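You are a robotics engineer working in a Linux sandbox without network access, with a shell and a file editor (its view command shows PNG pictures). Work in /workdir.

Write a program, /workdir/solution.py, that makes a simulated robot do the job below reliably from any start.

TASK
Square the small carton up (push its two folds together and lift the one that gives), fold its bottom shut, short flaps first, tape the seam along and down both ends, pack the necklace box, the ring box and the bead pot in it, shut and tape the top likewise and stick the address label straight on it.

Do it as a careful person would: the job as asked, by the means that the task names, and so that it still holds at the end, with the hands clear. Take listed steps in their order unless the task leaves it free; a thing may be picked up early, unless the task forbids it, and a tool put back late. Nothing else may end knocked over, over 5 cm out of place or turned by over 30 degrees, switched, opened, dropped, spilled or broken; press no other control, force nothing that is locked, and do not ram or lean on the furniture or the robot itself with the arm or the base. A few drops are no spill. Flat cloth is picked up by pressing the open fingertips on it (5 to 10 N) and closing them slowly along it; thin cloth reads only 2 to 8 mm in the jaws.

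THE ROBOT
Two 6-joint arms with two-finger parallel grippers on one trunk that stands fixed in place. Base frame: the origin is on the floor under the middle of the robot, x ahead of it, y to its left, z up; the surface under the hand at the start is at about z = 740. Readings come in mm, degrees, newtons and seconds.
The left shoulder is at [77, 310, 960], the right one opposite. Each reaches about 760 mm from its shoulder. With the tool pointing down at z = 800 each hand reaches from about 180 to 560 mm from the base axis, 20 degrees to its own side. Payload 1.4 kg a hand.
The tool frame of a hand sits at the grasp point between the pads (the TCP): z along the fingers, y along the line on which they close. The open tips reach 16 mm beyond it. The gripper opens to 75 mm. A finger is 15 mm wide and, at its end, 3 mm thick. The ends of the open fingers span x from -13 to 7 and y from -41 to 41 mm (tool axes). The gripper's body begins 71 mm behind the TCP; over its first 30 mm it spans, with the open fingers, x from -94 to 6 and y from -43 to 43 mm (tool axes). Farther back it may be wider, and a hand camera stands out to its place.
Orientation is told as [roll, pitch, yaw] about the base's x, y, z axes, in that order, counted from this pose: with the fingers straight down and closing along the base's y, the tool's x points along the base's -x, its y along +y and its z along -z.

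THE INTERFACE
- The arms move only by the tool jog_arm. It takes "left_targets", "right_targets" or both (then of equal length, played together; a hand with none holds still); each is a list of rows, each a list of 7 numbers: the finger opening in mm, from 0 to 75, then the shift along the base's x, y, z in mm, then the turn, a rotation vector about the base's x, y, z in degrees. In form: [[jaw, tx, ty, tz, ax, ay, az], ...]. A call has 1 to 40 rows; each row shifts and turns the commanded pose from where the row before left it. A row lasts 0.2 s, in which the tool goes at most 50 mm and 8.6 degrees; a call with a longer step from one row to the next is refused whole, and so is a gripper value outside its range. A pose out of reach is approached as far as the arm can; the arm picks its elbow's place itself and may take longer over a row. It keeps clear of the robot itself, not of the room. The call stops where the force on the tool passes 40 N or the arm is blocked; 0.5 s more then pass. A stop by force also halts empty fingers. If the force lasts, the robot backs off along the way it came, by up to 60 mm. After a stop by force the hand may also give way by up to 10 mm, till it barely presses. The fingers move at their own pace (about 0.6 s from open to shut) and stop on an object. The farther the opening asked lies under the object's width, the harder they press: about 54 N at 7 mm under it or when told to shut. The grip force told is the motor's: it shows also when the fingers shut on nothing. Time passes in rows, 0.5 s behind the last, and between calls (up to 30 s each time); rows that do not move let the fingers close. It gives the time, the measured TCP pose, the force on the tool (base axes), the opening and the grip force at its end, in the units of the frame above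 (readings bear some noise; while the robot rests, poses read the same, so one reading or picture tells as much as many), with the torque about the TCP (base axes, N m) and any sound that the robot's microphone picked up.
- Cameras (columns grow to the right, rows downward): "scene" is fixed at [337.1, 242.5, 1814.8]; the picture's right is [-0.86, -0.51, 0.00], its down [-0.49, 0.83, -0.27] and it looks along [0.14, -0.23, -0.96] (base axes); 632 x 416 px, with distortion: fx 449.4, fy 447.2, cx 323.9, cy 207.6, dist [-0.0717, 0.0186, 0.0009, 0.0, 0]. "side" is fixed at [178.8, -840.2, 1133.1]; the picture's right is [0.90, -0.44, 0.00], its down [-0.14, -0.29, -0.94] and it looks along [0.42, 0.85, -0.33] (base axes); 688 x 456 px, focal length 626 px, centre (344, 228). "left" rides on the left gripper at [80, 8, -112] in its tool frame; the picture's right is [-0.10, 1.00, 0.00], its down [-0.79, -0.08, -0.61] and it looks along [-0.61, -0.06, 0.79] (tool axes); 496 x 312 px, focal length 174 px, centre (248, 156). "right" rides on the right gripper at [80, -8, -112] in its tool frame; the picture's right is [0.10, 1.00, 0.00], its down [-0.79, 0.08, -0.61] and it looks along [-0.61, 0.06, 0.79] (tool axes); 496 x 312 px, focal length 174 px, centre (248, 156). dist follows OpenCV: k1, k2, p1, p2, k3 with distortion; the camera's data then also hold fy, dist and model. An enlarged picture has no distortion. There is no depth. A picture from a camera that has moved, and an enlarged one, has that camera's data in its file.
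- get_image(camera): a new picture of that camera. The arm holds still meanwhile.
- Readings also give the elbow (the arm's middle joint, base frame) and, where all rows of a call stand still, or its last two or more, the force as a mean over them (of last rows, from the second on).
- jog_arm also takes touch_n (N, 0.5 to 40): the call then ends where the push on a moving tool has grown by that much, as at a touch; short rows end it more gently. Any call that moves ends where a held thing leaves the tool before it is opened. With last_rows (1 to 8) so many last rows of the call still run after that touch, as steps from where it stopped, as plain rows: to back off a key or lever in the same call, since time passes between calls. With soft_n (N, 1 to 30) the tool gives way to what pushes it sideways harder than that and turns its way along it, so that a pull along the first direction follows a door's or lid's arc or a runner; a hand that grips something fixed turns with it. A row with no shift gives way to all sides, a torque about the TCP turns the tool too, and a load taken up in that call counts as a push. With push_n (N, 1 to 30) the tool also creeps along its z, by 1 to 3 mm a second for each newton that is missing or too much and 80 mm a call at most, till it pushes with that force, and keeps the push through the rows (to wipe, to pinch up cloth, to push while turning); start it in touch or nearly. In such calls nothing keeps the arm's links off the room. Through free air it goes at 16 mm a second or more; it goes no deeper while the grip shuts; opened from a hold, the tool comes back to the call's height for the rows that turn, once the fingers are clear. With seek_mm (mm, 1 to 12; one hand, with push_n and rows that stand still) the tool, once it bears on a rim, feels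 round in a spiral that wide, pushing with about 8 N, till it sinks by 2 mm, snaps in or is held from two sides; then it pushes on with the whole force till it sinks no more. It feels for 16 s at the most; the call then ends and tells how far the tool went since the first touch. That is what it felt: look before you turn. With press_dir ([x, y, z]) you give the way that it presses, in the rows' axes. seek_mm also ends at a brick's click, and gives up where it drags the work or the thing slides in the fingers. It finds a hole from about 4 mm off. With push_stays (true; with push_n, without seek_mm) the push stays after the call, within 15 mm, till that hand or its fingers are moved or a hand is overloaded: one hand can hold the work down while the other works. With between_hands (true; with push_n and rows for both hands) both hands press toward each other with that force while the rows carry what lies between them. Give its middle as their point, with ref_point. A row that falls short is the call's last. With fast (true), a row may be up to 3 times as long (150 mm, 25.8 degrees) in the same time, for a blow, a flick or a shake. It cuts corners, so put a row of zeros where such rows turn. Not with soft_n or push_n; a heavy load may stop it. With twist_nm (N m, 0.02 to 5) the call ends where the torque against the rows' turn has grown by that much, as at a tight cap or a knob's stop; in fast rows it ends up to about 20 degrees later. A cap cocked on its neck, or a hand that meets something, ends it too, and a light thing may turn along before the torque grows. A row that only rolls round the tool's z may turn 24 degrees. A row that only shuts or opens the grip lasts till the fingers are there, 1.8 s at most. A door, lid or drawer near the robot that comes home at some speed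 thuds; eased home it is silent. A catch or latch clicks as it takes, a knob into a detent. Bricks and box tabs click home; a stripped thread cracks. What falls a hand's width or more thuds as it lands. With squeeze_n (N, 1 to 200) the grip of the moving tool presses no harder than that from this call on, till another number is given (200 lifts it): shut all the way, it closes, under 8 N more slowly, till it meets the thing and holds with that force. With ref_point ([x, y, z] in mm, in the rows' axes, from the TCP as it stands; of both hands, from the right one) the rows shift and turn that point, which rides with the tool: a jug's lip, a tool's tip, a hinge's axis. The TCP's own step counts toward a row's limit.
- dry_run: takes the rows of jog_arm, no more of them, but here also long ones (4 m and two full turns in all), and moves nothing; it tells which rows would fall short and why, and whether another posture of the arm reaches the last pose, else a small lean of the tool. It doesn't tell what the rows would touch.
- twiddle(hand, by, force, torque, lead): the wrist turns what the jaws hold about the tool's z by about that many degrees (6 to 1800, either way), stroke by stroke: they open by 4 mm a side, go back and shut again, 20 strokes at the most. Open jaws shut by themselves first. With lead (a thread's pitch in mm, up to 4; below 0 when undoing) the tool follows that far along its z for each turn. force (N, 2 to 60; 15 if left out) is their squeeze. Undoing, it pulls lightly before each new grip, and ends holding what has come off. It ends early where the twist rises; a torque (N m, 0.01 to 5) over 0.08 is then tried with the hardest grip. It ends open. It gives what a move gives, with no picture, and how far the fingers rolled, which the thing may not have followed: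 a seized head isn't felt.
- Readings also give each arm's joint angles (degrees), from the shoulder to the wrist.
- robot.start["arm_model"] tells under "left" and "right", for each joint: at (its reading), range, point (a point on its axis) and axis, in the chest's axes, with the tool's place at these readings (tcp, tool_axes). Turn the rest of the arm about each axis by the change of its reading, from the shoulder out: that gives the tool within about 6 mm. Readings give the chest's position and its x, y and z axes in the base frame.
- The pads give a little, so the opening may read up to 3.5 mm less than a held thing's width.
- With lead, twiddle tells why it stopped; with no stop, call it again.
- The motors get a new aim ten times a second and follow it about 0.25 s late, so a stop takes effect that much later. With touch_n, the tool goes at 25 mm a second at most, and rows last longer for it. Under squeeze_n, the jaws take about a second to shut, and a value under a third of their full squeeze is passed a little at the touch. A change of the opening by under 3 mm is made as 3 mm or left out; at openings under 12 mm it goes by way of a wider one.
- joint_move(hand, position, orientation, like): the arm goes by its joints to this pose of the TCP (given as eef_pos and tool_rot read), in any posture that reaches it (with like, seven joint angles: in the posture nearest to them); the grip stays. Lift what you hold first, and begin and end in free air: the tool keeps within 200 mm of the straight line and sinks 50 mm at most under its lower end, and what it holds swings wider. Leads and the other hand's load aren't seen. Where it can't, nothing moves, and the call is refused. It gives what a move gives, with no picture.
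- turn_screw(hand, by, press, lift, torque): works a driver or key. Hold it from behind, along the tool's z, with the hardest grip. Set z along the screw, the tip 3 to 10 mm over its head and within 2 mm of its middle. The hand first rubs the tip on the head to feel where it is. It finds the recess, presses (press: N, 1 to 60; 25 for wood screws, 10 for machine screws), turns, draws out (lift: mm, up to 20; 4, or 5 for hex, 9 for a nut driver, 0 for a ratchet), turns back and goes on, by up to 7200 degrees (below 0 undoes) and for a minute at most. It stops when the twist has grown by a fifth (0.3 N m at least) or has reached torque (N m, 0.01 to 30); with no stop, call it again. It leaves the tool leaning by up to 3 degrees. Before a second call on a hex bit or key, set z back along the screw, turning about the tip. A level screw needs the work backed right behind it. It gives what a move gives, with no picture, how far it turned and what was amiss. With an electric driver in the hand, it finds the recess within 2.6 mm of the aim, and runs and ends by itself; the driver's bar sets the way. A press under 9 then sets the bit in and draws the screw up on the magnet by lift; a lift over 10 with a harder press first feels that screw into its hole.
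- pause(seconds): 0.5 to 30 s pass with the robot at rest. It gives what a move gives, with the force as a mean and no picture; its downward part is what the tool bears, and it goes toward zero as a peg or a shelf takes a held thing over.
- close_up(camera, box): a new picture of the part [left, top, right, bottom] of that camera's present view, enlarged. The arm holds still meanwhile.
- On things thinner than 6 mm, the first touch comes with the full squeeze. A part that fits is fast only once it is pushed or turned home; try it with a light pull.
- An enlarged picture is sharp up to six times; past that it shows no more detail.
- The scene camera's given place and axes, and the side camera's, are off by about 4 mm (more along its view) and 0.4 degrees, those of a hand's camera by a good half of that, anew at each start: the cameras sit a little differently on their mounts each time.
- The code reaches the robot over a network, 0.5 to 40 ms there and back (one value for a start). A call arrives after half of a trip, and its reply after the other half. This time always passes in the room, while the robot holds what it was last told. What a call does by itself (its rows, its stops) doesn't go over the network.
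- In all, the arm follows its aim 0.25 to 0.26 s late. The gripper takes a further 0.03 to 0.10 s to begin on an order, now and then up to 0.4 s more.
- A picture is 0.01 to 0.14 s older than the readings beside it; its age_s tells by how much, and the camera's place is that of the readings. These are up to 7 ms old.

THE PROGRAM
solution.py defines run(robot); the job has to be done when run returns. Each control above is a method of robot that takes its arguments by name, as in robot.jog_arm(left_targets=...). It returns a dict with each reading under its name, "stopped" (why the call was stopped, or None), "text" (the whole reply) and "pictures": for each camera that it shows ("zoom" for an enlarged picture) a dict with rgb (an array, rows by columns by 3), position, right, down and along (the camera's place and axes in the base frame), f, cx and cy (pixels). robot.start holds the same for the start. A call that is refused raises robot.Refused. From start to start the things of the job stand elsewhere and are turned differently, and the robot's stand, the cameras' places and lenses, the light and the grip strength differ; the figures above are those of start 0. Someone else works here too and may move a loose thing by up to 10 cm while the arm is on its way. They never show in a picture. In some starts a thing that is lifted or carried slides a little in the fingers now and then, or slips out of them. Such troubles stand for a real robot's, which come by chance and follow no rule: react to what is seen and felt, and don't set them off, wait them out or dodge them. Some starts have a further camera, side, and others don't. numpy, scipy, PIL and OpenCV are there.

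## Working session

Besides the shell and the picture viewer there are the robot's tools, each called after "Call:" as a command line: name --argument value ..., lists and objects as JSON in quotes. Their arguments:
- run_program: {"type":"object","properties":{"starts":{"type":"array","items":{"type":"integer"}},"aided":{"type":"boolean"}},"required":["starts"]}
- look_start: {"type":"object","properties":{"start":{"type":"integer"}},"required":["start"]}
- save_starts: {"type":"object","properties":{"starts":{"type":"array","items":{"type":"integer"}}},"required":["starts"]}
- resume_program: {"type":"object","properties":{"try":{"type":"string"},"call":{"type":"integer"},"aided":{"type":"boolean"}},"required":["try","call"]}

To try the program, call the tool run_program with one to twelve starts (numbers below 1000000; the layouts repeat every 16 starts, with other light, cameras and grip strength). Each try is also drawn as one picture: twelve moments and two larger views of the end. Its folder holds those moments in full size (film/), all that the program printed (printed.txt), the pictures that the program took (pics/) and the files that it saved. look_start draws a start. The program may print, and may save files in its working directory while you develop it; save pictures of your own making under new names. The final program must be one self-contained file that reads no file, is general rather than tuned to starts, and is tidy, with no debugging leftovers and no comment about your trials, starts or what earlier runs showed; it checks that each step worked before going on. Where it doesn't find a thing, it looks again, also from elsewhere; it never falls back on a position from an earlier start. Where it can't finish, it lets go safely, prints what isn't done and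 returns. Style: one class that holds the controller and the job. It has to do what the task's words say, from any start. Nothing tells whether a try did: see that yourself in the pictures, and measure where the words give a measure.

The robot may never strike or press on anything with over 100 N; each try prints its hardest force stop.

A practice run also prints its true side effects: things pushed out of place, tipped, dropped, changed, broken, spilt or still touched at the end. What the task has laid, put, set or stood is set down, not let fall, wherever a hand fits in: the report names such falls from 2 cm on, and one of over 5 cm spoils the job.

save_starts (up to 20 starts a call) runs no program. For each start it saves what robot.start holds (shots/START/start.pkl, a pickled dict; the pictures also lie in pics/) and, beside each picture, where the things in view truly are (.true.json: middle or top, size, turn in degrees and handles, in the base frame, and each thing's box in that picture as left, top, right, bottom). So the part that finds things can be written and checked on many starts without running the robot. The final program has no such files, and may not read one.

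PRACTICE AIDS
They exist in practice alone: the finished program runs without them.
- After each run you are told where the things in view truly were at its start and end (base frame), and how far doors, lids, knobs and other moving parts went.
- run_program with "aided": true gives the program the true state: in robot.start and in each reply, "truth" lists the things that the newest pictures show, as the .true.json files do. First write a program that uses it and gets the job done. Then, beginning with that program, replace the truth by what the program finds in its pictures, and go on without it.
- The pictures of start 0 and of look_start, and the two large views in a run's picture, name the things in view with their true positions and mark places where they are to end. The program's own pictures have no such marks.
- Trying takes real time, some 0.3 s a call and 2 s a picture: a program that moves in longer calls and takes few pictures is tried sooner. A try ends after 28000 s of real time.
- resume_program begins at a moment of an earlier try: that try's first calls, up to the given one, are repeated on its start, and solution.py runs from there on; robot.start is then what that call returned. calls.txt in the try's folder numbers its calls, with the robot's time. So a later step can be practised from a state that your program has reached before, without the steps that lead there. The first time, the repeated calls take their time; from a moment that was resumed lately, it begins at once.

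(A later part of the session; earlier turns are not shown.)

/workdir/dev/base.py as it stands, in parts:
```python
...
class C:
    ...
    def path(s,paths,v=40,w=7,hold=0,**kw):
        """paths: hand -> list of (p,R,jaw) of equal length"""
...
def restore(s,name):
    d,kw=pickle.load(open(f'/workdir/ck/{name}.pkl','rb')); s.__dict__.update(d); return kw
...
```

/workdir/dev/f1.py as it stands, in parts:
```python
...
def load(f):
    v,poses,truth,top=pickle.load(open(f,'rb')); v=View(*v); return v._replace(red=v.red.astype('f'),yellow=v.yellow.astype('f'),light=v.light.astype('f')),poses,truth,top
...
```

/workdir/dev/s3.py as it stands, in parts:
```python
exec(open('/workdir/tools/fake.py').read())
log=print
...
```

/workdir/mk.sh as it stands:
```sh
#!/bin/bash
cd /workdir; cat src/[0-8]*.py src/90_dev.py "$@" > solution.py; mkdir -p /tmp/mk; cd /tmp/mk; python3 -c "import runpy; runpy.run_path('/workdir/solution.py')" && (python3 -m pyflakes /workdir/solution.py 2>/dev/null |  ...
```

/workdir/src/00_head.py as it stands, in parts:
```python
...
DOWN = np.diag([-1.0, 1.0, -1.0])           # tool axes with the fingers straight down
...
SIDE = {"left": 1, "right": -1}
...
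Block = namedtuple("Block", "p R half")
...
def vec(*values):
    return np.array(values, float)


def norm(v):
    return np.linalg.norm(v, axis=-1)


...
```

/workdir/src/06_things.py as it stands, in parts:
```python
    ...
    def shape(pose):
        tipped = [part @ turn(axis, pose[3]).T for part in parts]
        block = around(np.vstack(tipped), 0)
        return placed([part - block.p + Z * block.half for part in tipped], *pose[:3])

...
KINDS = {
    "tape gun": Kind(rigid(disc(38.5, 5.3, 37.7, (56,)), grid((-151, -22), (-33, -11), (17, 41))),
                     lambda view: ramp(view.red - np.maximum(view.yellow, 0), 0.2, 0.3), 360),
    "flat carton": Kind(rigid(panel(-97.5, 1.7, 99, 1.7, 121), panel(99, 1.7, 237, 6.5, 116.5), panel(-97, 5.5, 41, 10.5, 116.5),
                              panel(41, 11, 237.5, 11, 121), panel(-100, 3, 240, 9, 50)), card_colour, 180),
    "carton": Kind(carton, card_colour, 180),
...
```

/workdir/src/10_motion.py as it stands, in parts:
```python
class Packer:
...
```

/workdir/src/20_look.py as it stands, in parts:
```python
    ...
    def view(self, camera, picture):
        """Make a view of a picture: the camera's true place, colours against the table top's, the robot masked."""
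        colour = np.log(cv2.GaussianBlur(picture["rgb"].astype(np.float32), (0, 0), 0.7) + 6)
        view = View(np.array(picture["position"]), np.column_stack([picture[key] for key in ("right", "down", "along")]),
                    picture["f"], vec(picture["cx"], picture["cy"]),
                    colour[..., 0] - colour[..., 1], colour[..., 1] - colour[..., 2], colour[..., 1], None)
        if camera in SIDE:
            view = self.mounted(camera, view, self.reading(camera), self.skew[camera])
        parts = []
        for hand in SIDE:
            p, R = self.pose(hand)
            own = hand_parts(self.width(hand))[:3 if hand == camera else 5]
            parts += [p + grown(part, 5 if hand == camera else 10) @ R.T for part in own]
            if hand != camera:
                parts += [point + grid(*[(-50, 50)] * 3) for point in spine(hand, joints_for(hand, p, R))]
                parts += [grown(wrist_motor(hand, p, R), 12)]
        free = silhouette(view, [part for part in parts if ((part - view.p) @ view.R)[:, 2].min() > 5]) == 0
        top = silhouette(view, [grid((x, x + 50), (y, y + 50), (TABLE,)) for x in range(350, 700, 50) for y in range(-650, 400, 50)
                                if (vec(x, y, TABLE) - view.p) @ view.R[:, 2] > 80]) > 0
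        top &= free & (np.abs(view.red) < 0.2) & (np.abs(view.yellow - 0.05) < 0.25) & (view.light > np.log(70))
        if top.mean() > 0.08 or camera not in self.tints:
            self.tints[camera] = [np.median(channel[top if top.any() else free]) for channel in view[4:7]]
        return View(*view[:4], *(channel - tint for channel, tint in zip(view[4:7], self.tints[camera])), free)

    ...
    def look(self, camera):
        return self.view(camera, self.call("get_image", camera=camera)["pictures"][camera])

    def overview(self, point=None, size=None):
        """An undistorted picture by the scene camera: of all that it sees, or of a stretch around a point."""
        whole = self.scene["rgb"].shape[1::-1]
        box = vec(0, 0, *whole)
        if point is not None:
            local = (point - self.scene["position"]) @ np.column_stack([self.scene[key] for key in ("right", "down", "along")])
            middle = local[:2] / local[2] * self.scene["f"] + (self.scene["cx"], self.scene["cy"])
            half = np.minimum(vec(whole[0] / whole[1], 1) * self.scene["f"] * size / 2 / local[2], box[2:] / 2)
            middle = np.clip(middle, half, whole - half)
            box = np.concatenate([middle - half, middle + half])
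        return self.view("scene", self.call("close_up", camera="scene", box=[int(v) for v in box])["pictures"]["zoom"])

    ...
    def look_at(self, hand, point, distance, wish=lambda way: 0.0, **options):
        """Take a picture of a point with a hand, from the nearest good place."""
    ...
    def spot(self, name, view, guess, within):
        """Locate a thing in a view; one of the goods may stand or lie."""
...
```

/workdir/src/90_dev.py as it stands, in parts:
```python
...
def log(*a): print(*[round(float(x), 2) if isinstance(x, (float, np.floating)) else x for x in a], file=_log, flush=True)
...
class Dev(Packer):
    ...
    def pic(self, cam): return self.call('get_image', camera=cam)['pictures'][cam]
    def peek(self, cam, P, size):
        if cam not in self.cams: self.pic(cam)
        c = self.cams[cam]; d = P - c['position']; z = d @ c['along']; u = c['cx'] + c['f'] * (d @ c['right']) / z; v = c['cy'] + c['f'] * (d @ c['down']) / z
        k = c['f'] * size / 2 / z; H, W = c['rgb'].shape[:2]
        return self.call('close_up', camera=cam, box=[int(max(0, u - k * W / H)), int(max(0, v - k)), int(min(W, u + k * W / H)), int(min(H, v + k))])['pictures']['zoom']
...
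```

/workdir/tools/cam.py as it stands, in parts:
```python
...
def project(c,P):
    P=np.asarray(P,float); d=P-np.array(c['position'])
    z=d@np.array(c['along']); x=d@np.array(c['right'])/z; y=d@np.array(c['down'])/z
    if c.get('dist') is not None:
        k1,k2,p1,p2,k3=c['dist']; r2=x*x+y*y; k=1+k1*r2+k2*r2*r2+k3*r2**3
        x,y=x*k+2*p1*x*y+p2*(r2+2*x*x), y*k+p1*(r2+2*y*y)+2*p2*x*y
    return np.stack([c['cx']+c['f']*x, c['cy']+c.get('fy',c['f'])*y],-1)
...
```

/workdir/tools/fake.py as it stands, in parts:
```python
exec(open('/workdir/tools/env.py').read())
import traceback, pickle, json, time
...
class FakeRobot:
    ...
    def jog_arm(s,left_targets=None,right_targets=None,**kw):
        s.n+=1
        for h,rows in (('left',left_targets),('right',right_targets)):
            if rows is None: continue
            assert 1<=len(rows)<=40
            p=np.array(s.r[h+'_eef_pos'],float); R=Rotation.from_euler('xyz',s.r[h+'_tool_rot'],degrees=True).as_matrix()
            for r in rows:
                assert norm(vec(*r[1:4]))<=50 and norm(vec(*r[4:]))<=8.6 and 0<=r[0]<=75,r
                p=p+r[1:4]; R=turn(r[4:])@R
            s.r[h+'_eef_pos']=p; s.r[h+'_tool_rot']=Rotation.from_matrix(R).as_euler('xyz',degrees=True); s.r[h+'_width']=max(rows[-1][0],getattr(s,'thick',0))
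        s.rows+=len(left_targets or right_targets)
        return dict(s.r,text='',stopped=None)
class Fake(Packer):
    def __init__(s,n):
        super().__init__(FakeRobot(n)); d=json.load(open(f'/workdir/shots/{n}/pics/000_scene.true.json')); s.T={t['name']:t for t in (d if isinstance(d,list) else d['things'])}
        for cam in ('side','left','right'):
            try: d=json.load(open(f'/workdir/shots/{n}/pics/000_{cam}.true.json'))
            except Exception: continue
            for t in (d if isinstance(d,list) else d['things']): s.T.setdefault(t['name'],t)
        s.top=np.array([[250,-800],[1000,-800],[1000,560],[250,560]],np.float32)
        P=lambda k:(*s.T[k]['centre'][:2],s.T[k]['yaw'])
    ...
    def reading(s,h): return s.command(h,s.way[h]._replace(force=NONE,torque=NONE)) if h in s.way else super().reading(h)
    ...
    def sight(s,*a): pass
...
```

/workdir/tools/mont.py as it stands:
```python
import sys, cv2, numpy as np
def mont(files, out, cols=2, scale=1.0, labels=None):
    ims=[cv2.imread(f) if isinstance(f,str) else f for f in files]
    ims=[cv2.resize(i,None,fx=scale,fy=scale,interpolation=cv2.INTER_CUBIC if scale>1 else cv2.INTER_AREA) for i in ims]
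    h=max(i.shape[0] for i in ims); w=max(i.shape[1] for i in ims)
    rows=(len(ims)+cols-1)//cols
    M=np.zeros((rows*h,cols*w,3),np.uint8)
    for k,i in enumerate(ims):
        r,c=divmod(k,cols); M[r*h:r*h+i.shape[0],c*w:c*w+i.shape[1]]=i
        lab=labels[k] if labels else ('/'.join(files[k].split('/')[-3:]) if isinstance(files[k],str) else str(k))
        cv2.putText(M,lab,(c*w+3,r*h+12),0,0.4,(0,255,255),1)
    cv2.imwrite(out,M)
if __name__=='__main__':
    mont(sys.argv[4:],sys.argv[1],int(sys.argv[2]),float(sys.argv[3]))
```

View /workdir/view/a.png

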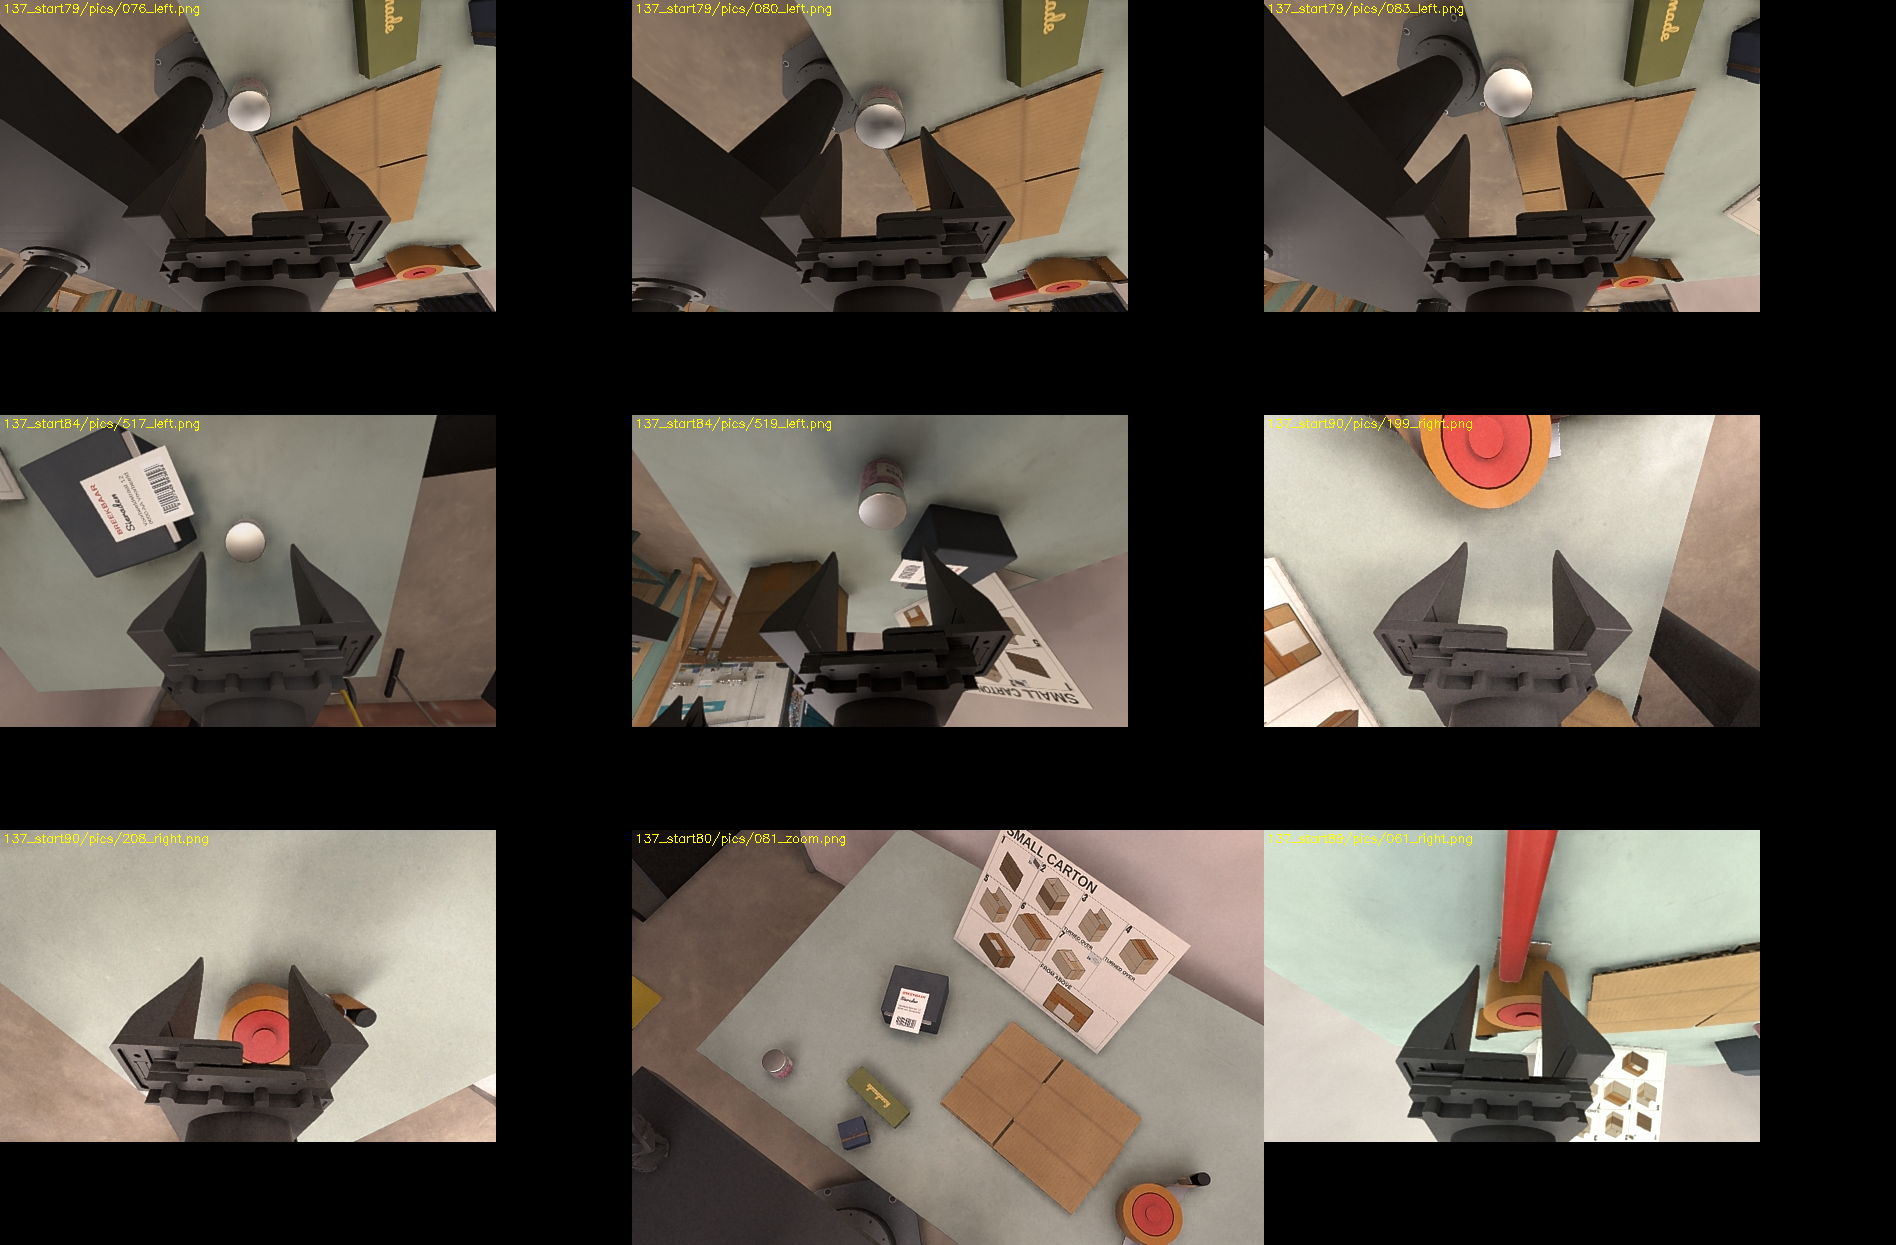

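```bash
cd /workdir; for s in 82 83 86; do ls runs/137_start$s/film | tail -4 | tr '\n' ' '; echo; done; python3 - <<'EOF'
import glob,sys
sys.path.insert(0,'tools')
from mont import mont
fs=[]
for s in (82,83,86):
    z=sorted(glob.glob(f'runs/137_start{s}/pics/*_zoom.png'))
    fs+=[z[-1]]+sorted(glob.glob(f'runs/137_start{s}/film/*'))[-2:]
mont(fs,'view/a.png',3,0.8)
EOF
```

```text
08_328s.png 09_453s.png 10_567s.png 11_681s.png 
08_298s.png 09_381s.png 10_478s.png 11_561s.png 
08_350s.png 09_475s.png 10_595s.png 11_719s.png 
```

View /workdir/view/a.png

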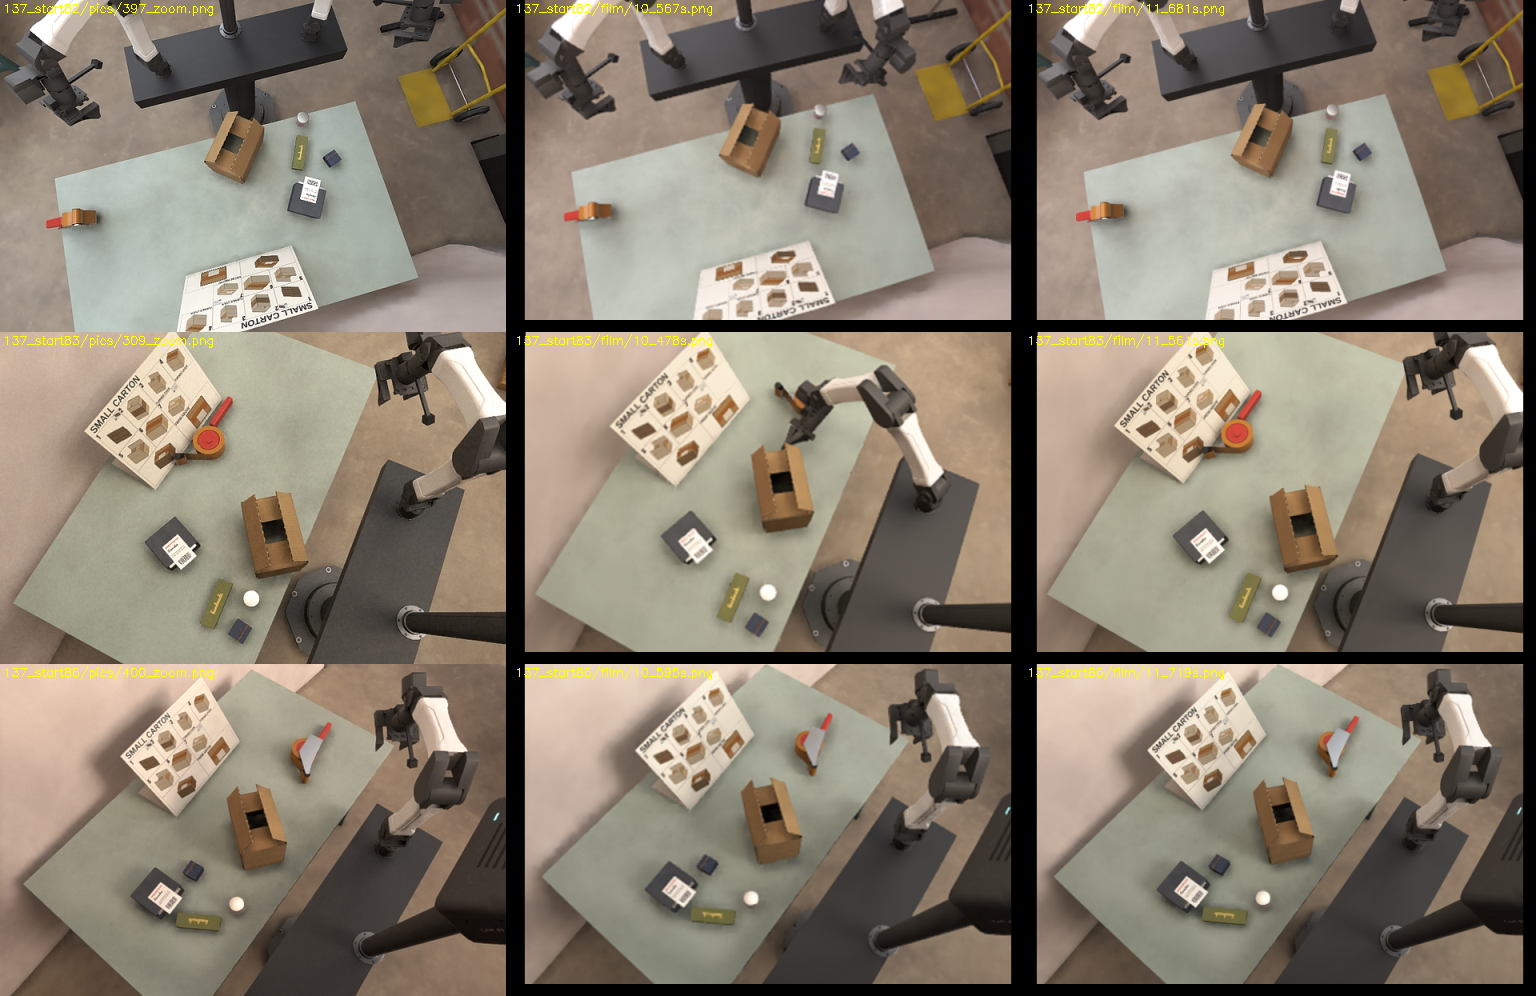

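```bash
cd /workdir; cat tools/env.py; cat > tools/replay.py <<'EOF'
exec(open('/workdir/tools/fake.py').read().split('class Fake(')[0])
import glob, os
class _U(pickle.Unpickler):
    def persistent_load(self, n): return globals()[n]
_S=pickle.load(open('/workdir/shots/0/start.pkl','rb'))
def _mount(h):
    c=Packer(FakeRobot(0)); p,R=c.reading(h); pic=_S['pictures'][h]
    return R.T@(np.array(pic['position'])-p), R.T@np.column_stack([pic[k] for k in ('right','down','along')])
MOUNT={h:_mount(h) for h in SIDE}
def picture(f):
    d=json.load(open(f[:-4]+'.json')); d['rgb']=cv2.imread(f)[...,::-1]; return d
def state(ck):
    c=Packer(FakeRobot(0)); d,kw=_U(open(f'/workdir/ck/{ck}.pkl','rb')).load(); c.__dict__.update(d); return c
def view_of(c,f,jaw=75):
    d=picture(f); cam=f[:-4].split('_')[-1]
    if cam in SIDE:
        m,M=MOUNT[cam]; R=np.column_stack([d[k] for k in ('right','down','along')])@M.T; u,_,v=np.linalg.svd(R); R=u@v
        c.read[cam+'_eef_pos']=np.array(d['position'])-R@m; c.read[cam+'_tool_rot']=Rotation.from_matrix(R@DOWN).as_euler('xyz',degrees=True); c.read[cam+'_width']=jaw
    return c.view(cam if cam in SIDE else 'scene',d),d['rgb']
def numbered(run):
    """call number -> picture file"""
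    calls=[int(l.split()[0]) for l in open(f'/workdir/runs/{run}/calls.txt') if l.split()[3] in ('get_image','close_up')]
    fs=[f for f in sorted(glob.glob(f'/workdir/runs/{run}/pics/*.png')) if not os.path.basename(f).startswith('000')]
    assert len(calls)==len(fs),(len(calls),len(fs))
    return dict(zip(calls,fs))
def cks(run): return sorted(int(f.split('_')[-1][:-4]) for f in glob.glob(f"/workdir/ck/{run.replace('start','')}_*.pkl"))
def before(run,n): return state(f"{run.replace('start','')}_{max(k for k in cks(run) if k<n)}")
def draw(rgb,view,parts,col=(255,255,0),k=1):
    out=rgb
    for part in parts: cv2.polylines(out,[cv2.convexHull(np.round((project(view,part)*k-0.5)*16).astype(np.int32))],True,col,1,cv2.LINE_AA,4)
    return out
def show(sight):
    v,m,kn=sight; return (np.dstack([m*kn,m*kn,m*kn+0.4*~kn])*255).clip(0,255).astype(np.uint8)
import sys; sys.path.insert(0,'/workdir/tools')
from mont import mont
EOF
cat > dev/w1.py <<'EOF'
exec(open('/workdir/tools/replay.py').read())
ims=[]
for run,ns in (('137_start79',(60,64,68)),('137_start84',(397,399))):
    P=numbered(run)
    for n in ns:
        if n not in P: print([k for k in P if abs(k-n)<8]); continue
        c=before(run,n); v,rgb=view_of(c,P[n]); name='bead pot'
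        pose,mis=c.spot(name,v,c.poses[name],130); print(run,n,c.poses[name],pose,mis)
        ims+=[draw(rgb.copy(),v,KINDS[name].shape(pose))[...,::-1],show(c.sight(v,name,('flat carton',)))[...,::-1],(np.dstack([v.red*3+.5,v.yellow*3+.5,v.light*.5+.5])*255).clip(0,255).astype(np.uint8)[...,::-1]]
mont(ims,'/workdir/view/a.png',3,1.0)
EOF
python3 dev/w1.py
```

```text
import glob
src=''.join(open(f).read() for f in sorted(glob.glob('/workdir/src/[0-8]*.py')))
exec(src)
np.set_printoptions(precision=1, suppress=True, linewidth=170)
137_start79 60 [320.   65.7  -5.5   0. ] [318.8  67.9 -11.9   0. ] 0.15599705
137_start79 64 [320.   65.7  -5.5   0. ] [314.2  48.1   8.    0. ] 0.2761161
137_start79 68 [320.   65.7  -5.5   0. ] [317.6  68.8   3.    0. ] 0.18435012
137_start84 397 [526.3 141.5  -0.8   0. ] [523.  143.8   5.1   0. ] 0.2591385
137_start84 399 [526.3 141.5  -0.8   0. ] [525.  138.8  -1.1   0. ] 0.13848706
```

View /workdir/view/a.png

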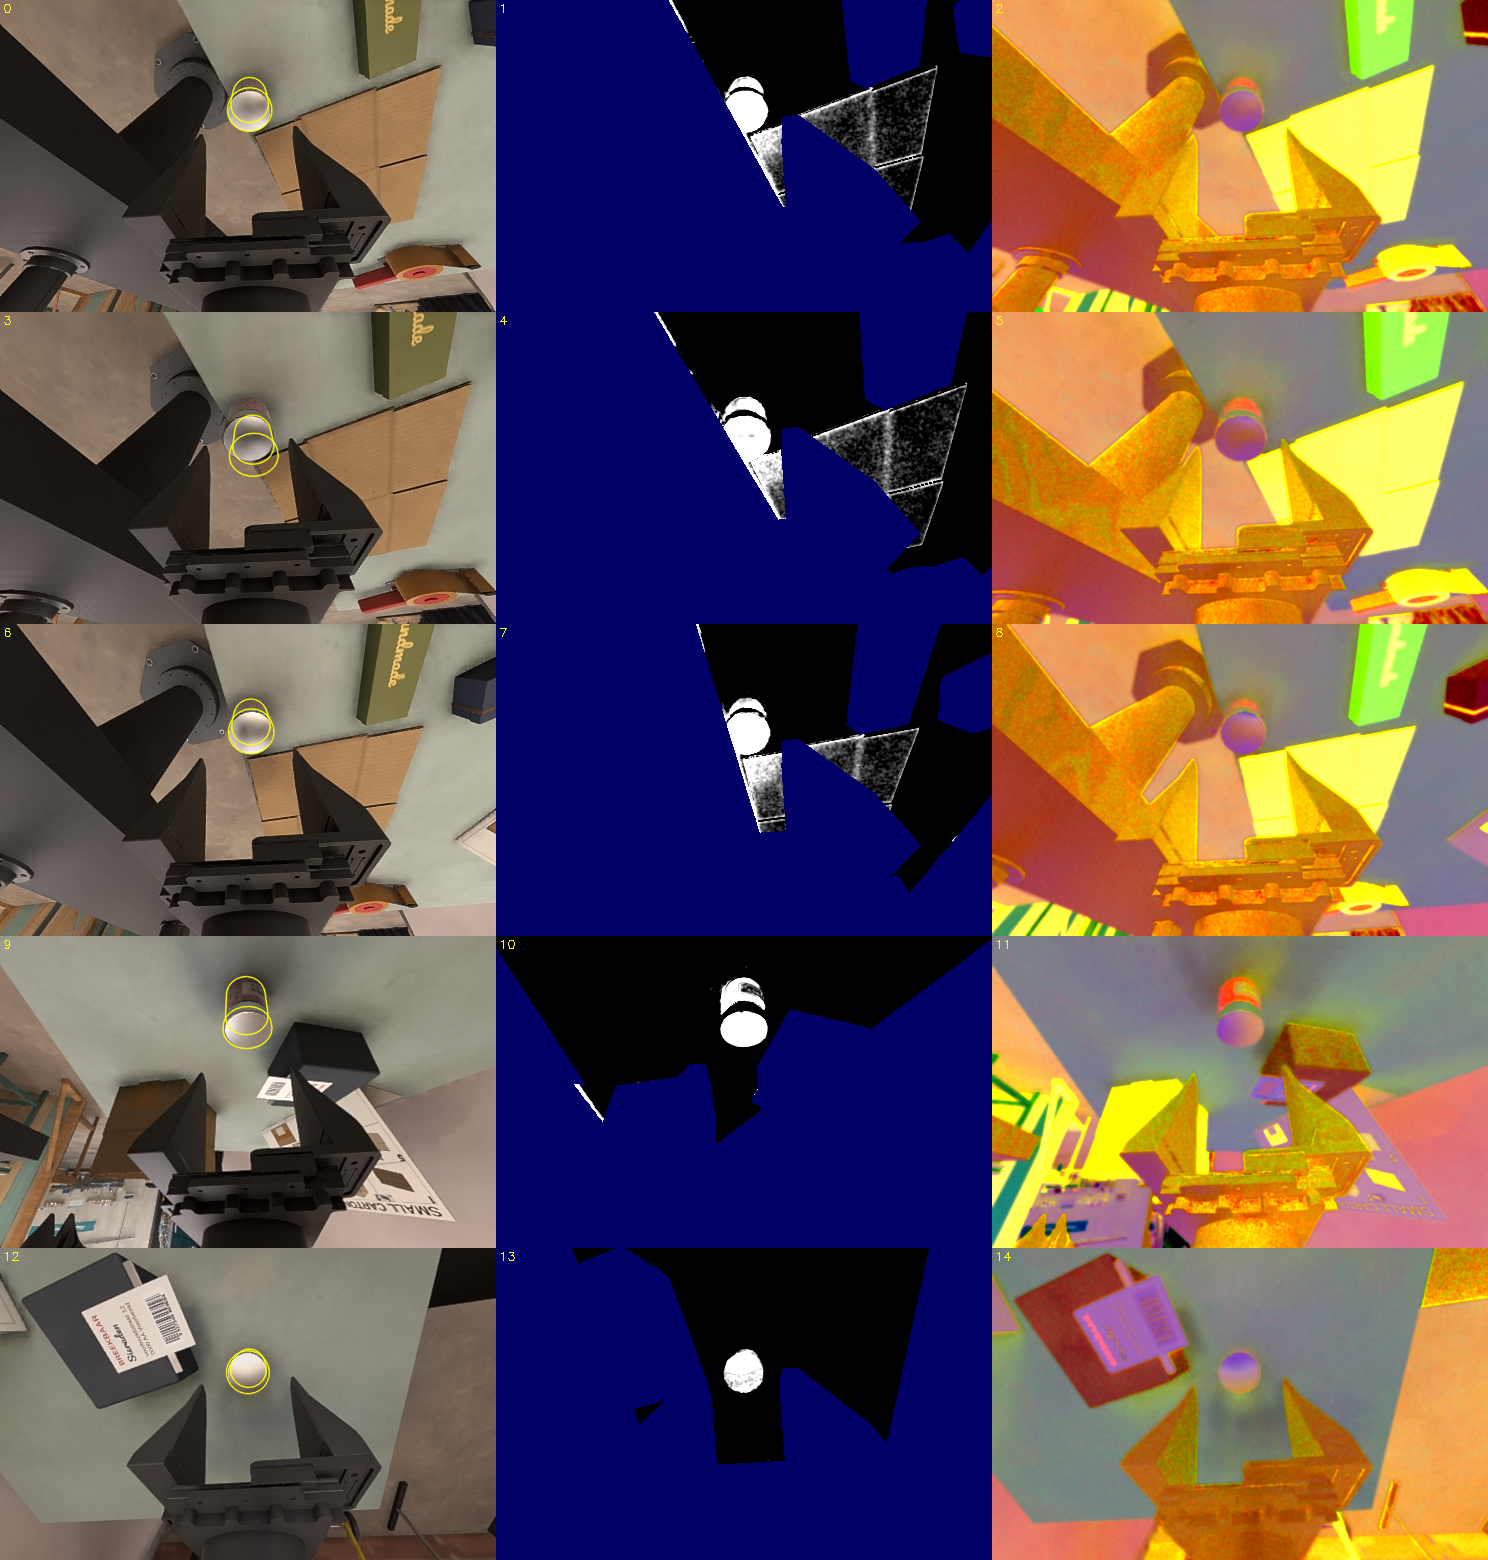

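```bash
cd /workdir; cat > dev/w2.py <<'EOF'
exec(open('/workdir/tools/replay.py').read())
ims=[];labs=[]
for run,lo,hi,pt in (('137_start82',185,225,(532,-775,780)),('137_start86',219,260,(508,-561,767)),('137_start83',0,60,(500,-513,767)),('112_start61',241,300,(600,-180,767))):
    P=numbered(run); best=[]
    for n,f in P.items():
        if lo<=n<=hi and 'zoom' not in f:
            d=picture(f); R=np.column_stack([d[k] for k in ('right','down','along')]); l=(vec(*pt)-d['position'])@R; uv=l[:2]/l[2]*d['f']+(d['cx'],d['cy'])
            if l[2]>50 and 40<uv[0]<456 and 30<uv[1]<200: best.append((norm(l),n,f,uv,l[2]))
    for _,n,f,uv,z in sorted(best)[:4]:
        im=cv2.imread(f); k=220*174/z; M=np.array([[240/k,0,240-uv[0]*240/k],[0,240/k,180-uv[1]*240/k]]); ims.append(cv2.warpAffine(im,M,(480,360),flags=cv2.INTER_CUBIC)); labs.append(f'{run} {n}')
mont(ims,'/workdir/view/a.png',4,1.0,labs)
EOF
python3 dev/w2.py
```

```text
Traceback (most recent call last):
  File "/workdir/dev/w2.py", line 4, in <module>
    P=numbered(run); best=[]
  File "<string>", line 24, in numbered
AssertionError: (125, 0)
```

View /workdir/view/a.png

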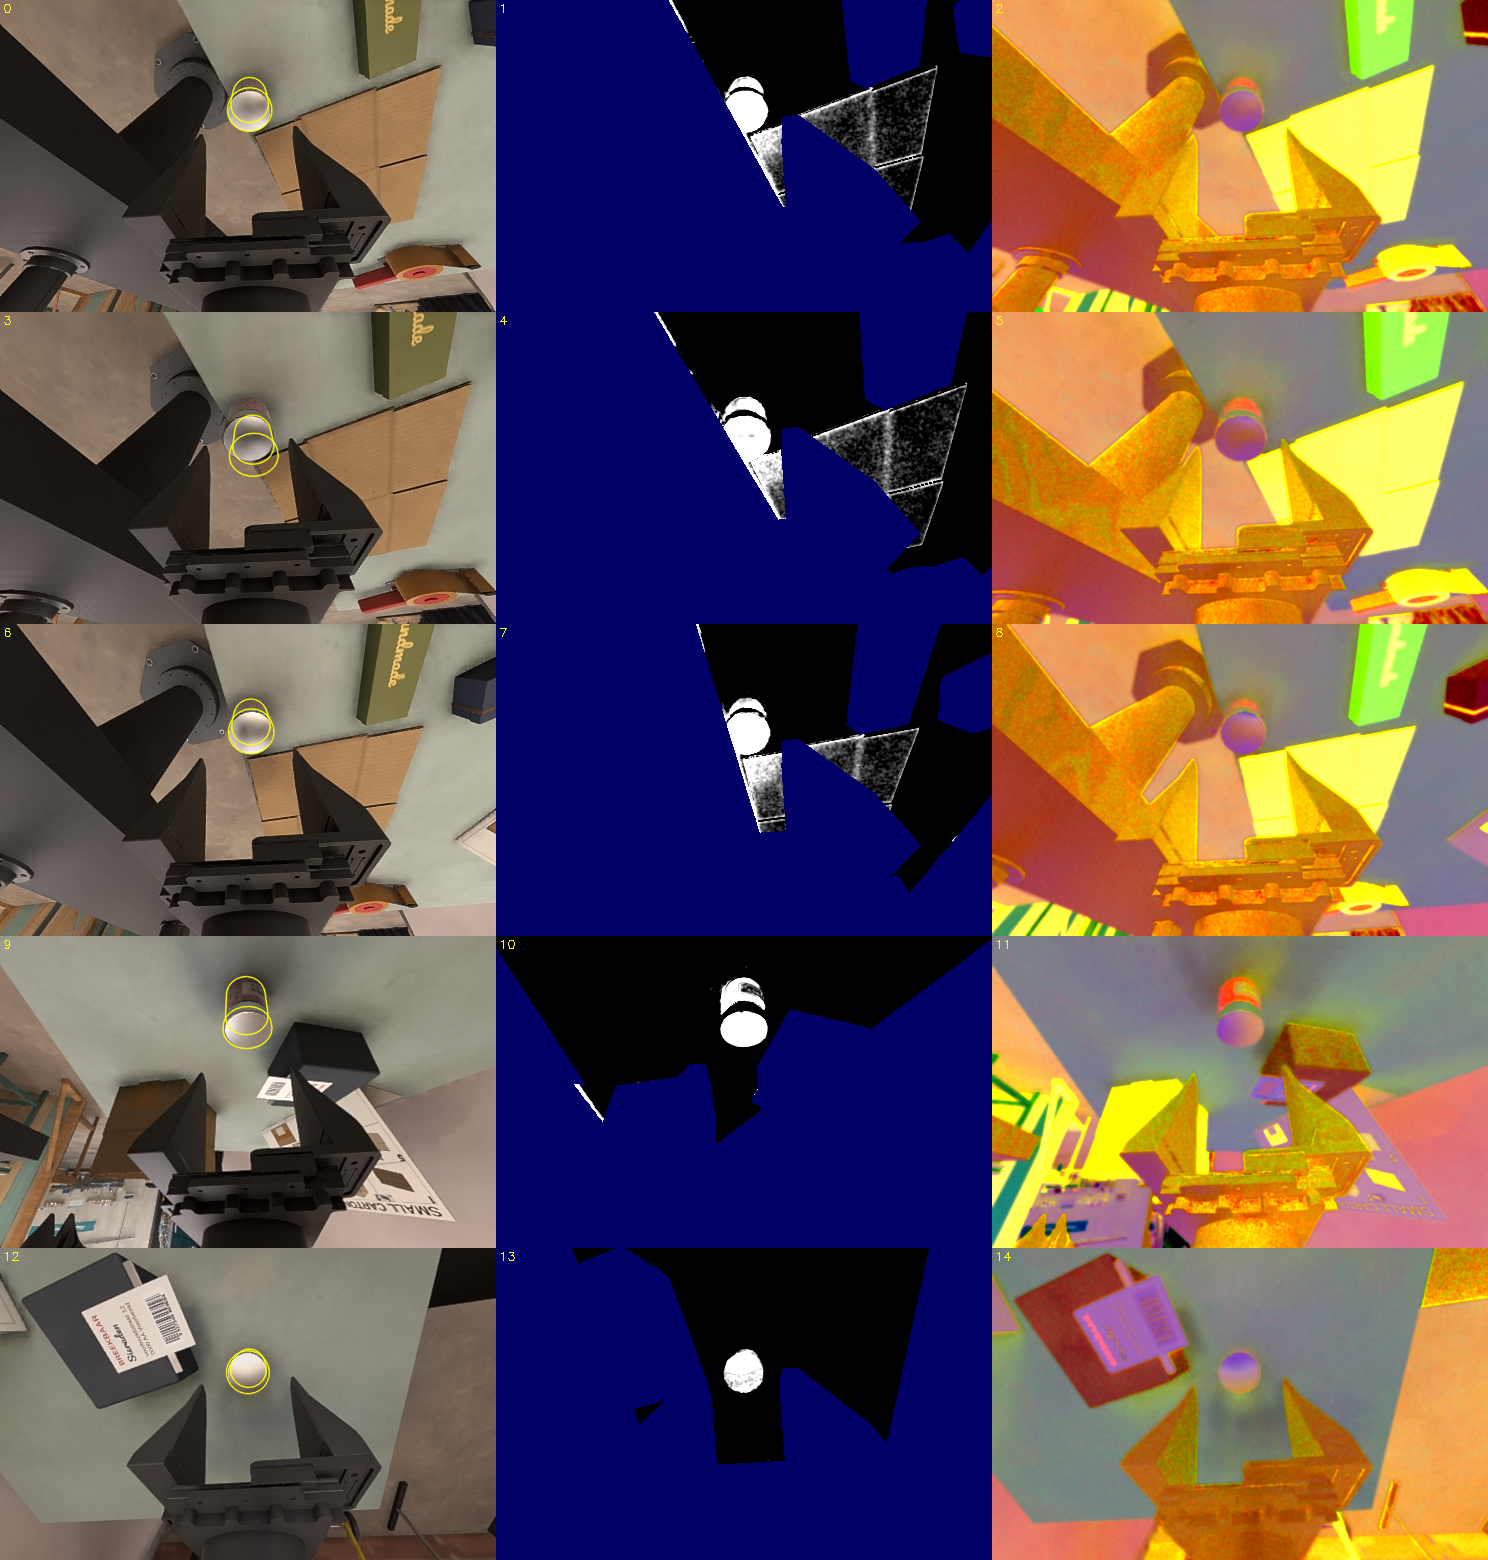

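```bash
cd /workdir; cat > dev/x.py <<'EOF'
def main(c,n):
    c.restore({'86':'137_86_219','82':'137_82_185'}[n]); P={'86':vec(508,-561,767),'82':vec(532,-775,780)}[n]; out=[]
    c.things['g']=[Block(P,np.eye(3),vec(60,160,60))]
    def grab(cam):
        d=c.peek(cam,P,330); out.append(c.view(cam if cam in SIDE else 'scene',d)._replace(red=d['rgb'],yellow=0,light=0,free=0)[:5]); log(c.truth.get('red tape gun'))
    grab('scene')
    if 'side' in c.cams: grab('side')
    for h in ((85,),(45,),(20,)):
        try: c.look_at('right',P,330,heights=h); grab('right')
        except Trouble as e: log(e)
    pickle.dump(out,open('g.pkl','wb'))
EOF
./mk.sh dev/x.py
```

```text
built
```

Call:
resume_program --try "137_start86" --call 219 --aided true

```text
start 86: the program ran to its end; ended at 495 s after 11 calls; force stops 0; side effects: none; picture: runs/138_start86/film.png
truly, at the start (base frame, mm): small carton middle [381.0, -57.0, 742.0], turned -58.0 degrees; necklace box middle [415.0, 233.0, 753.0], turned 32.0 degrees; small carton inside top [343.0, -80.0, 813.0], turned -58.0 degrees; ring box middle [595.0, 11.0, 758.0], turned -173.0 degrees; bead pot middle [393.0, 112.0, 767.0], turned 92.0 degrees; address label middle [535.0, 241.0, 815.0], turned -88.0 degrees; small carton left bottom flap middle [295.0, -74.0, 748.0], turned to 0.0 degrees (shut 90.0, open 0.0); small carton front bottom flap middle [307.0, -102.0, 742.0], turned to 0.0 degrees (shut 90.0, open 0.0); small carton left wall middle [365.0, -31.0, 748.0], turned to 2.0 degrees (shut 90.0, open 0.0); small carton back bottom flap middle [380.0, -221.0, 751.0], turned to 0.0 degrees (shut 90.0, open 0.0); small carton back wall middle [454.0, -176.0, 751.0], turned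 to 178.0 degrees (shut 90.0, open 0.0); small carton right bottom flap middle [400.0, -245.0, 744.0], turned to -0.0 degrees (shut 90.0, open 0.0); small carton left top flap middle [435.0, 12.0, 748.0], turned to 0.0 degrees (shut 90.0, open 0.0); small carton front top flap middle [454.0, -11.0, 742.0], turned to 0.0 degrees (shut 90.0, open 0.0); small carton right wall middle [470.0, -202.0, 744.0], turned to 2.0 degrees (shut 90.0, open 0.0); small carton back top flap middle [528.0, -131.0, 751.0], turned to 0.0 degrees (shut 90.0, open 0.0)
truly, at the end (base frame, mm): small carton middle [395.0, -168.0, 861.0], turned -38.0 degrees; necklace box middle [415.0, 233.0, 753.0], turned 32.0 degrees; small carton inside top [440.0, -112.0, 906.0], turned -38.0 degrees; ring box middle [540.0, 114.0, 758.0], turned -173.0 degrees; bead pot middle [346.0, 118.0, 767.0], turned 93.0 degrees; address label middle [535.0, 241.0, 815.0], turned -88.0 degrees; red tape gun middle [576.0, -518.0, 767.0], turned 108.0 degrees; small carton front top flap middle [395.0, -168.0, 775.0], turned to 0.1 degrees (shut 90.0, open 0.0)
truly, parts that move: small carton left bottom flap turns from 90 (shut) to 0 (open) degrees: 0 at the start, 0 to 135.9 on the way, 87 at the end; small carton front bottom flap turns from 90 (shut) to 0 (open) degrees: 0 at the start, -0.9 to 82.8 on the way, 40.8 at the end; small carton left wall turns from 90 (shut) to 0 (open) degrees: 2 at the start, 2 to 135 on the way, 88.8 at the end; small carton back bottom flap turns from 90 (shut) to 0 (open) degrees: 0 at the start, -22 to 82.8 on the way, 33 at the end; small carton back wall turns from 90 (shut) to 0 (open) degrees: 178 at the start, 45 to 178 on the way, 91.2 at the end; small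 carton right bottom flap turns from 90 (shut) to 0 (open) degrees: -0 at the start, -0 to 134.4 on the way, 86.3 at the end; small carton left top flap turns from 90 (shut) to 0 (open) degrees: 0 at the start, 0 to 0 on the way, 0 at the end; small carton front top flap turns from 90 (shut) to 0 (open) degrees: 0 at the start, 0 to 1.6 on the way, 0.1 at the end
```

Call:
resume_program --try "137_start82" --call 185 --aided true

```text
start 82: the program ran to its end; ended at 391 s after 8 calls; force stops 0; side effects: none; picture: runs/139_start82/film.png
truly, at the start (base frame, mm): necklace box middle [497.0, 101.0, 753.0], turned 110.0 degrees; small carton inside top [394.0, -122.0, 813.0], turned -90.0 degrees; ring box middle [560.0, 265.0, 758.0], turned 19.0 degrees; bead pot middle [370.0, 194.0, 767.0], turned -110.0 degrees; address label middle [660.0, 131.0, 815.0], turned -120.0 degrees; small carton left bottom flap middle [356.0, -91.0, 748.0], turned to 0.0 degrees (shut 90.0, open 0.0); small carton front bottom flap middle [352.0, -122.0, 742.0], turned to 0.0 degrees (shut 90.0, open 0.0); small carton back bottom flap middle [351.0, -261.0, 751.0], turned to 0.0 degrees (shut 90.0, open 0.0); small carton left wall middle [439.0, -92.0, 748.0], turned to 2.0 degrees (shut 90.0, open 0.0); small carton right bottom flap middle [355.0, -292.0, 744.0], turned to -0.0 degrees (shut 90.0, open 0.0); small carton back wall middle [437.0, -262.0, 751.0], turned to 178.0 degrees (shut 90.0, open 0.0); small carton right wall middle [437.0, -293.0, 744.0], turned to 2.0 degrees (shut 90.0, open 0.0); small carton left top flap middle [521.0, -93.0, 748.0], turned to 0.0 degrees (shut 90.0, open 0.0); small carton front top flap middle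 [525.0, -123.0, 742.0], turned to 0.0 degrees (shut 90.0, open 0.0); small carton back top flap middle [524.0, -263.0, 751.0], turned to 0.0 degrees (shut 90.0, open 0.0); small carton right top flap middle [519.0, -293.0, 744.0], turned to -0.0 degrees (shut 90.0, open 0.0)
truly, at the end (base frame, mm): necklace box middle [501.0, 146.0, 753.0], turned 155.0 degrees; small carton inside top [440.0, -101.0, 906.0], turned -38.0 degrees; ring box middle [560.0, 265.0, 758.0], turned 19.0 degrees; bead pot middle [370.0, 194.0, 767.0], turned -110.0 degrees; address label middle [660.0, 131.0, 815.0], turned -120.0 degrees; red tape gun middle [532.0, -775.0, 782.0], turned 82.0 degrees; small carton right wall middle [521.0, -165.0, 861.0], turned to 88.8 degrees (shut 90.0, open 0.0); small carton right top flap middle [521.0, -165.0, 779.0], turned to -0.0 degrees (shut 90.0, open 0.0); small carton right bottom flap middle [493.0, -142.0, 911.0], turned to 86.3 degrees (shut 90.0, open 0.0)
truly, parts that move: small carton left bottom flap turns from 90 (shut) to 0 (open) degrees: 0 at the start, 0 to 136.3 on the way, 87.1 at the end; small carton front bottom flap turns from 90 (shut) to 0 (open) degrees: 0 at the start, -1.2 to 83.1 on the way, 41 at the end; small carton back bottom flap turns from 90 (shut) to 0 (open) degrees: 0 at the start, -22.3 to 82.9 on the way, 32.7 at the end; small carton left wall turns from 90 (shut) to 0 (open) degrees: 2 at the start, 2 to 135 on the way, 88.8 at the end; small carton right bottom flap turns from 90 (shut) to 0 (open) degrees: -0 at the start, -0 to 130.3 on the way, 86.3 at the end; small carton back wall turns from 90 (shut) to 0 (open) degrees: 178 at the start, 45 to 178 on the way, 91.2 at the end; small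 carton right wall turns from 90 (shut) to 0 (open) degrees: 2 at the start, 2 to 135 on the way, 88.8 at the end; small carton left top flap turns from 90 (shut) to 0 (open) degrees: 0 at the start, 0 to 0 on the way, 0 at the end
```

```bash
cd /workdir; cat runs/13[89]*/log.txt | cut -c1-600 | uniq; python3 tools/mont.py view/a.png 3 0.9 runs/13[89]*/pics/*zoom.png
```

```text
{'name': 'red tape gun', 'centre': [579.0, -516.0, 767.0], 'size': [307.0, 125.0, 58.0], 'yaw': 109.0, 'tilt': 175, 'foot_top_z': [726.0, 809.0], 'handles': [[592.0, -610.0, 761.0]], 'n': 220}
{'name': 'red tape gun', 'centre': [578.0, -516.0, 768.0], 'size': [307.0, 125.0, 58.0], 'yaw': 109.0, 'tilt': 174, 'foot_top_z': [725.0, 810.0], 'handles': [[592.0, -610.0, 761.0]], 'n': 221}
{'name': 'red tape gun', 'centre': [577.0, -517.0, 767.0], 'size': [307.0, 125.0, 58.0], 'yaw': 108.0, 'tilt': 175, 'foot_top_z': [725.0, 809.0], 'handles': [[590.0, -611.0, 761.0]], 'n': 224}
{'name': 'red tape gun', 'centre': [576.0, -518.0, 768.0], 'size': [307.0, 125.0, 58.0], 'yaw': 108.0, 'tilt': 174, 'foot_top_z': [725.0, 810.0], 'handles': [[589.0, -612.0, 761.0]], 'n': 227}
{'name': 'red tape gun', 'centre': [576.0, -518.0, 767.0], 'size': [307.0, 125.0, 58.0], 'yaw': 108.0, 'tilt': 175, 'foot_top_z': [726.0, 809.0], 'handles': [[589.0, -612.0, 761.0]], 'n': 230}
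END cpu 0.66
{'name': 'red tape gun', 'centre': [532.0, -775.0, 782.0], 'size': [307.0, 125.0, 58.0], 'yaw': 82.0, 'tilt': 90, 'foot_top_z': [647.0, 917.0], 'handles': [[520.0, -862.0, 747.0]], 'n': 186}
{'name': 'red tape gun', 'centre': [532.0, -775.0, 782.0], 'size': [307.0, 125.0, 58.0], 'yaw': 82.0, 'tilt': 90, 'foot_top_z': [647.0, 917.0], 'handles': [[520.0, -862.0, 747.0]], 'n': 187}
the right hand finds no place to look from
{'name': 'red tape gun', 'centre': [532.0, -775.0, 782.0], 'size': [307.0, 125.0, 58.0], 'yaw': 82.0, 'tilt': 90, 'foot_top_z': [647.0, 917.0], 'handles': [[520.0, -862.0, 747.0]], 'n': 190}
{'name': 'red tape gun', 'centre': [532.0, -775.0, 782.0], 'size': [307.0, 125.0, 58.0], 'yaw': 82.0, 'tilt': 90, 'foot_top_z': [647.0, 917.0], 'handles': [[520.0, -862.0, 747.0]], 'n': 193}
END cpu 0.45
```

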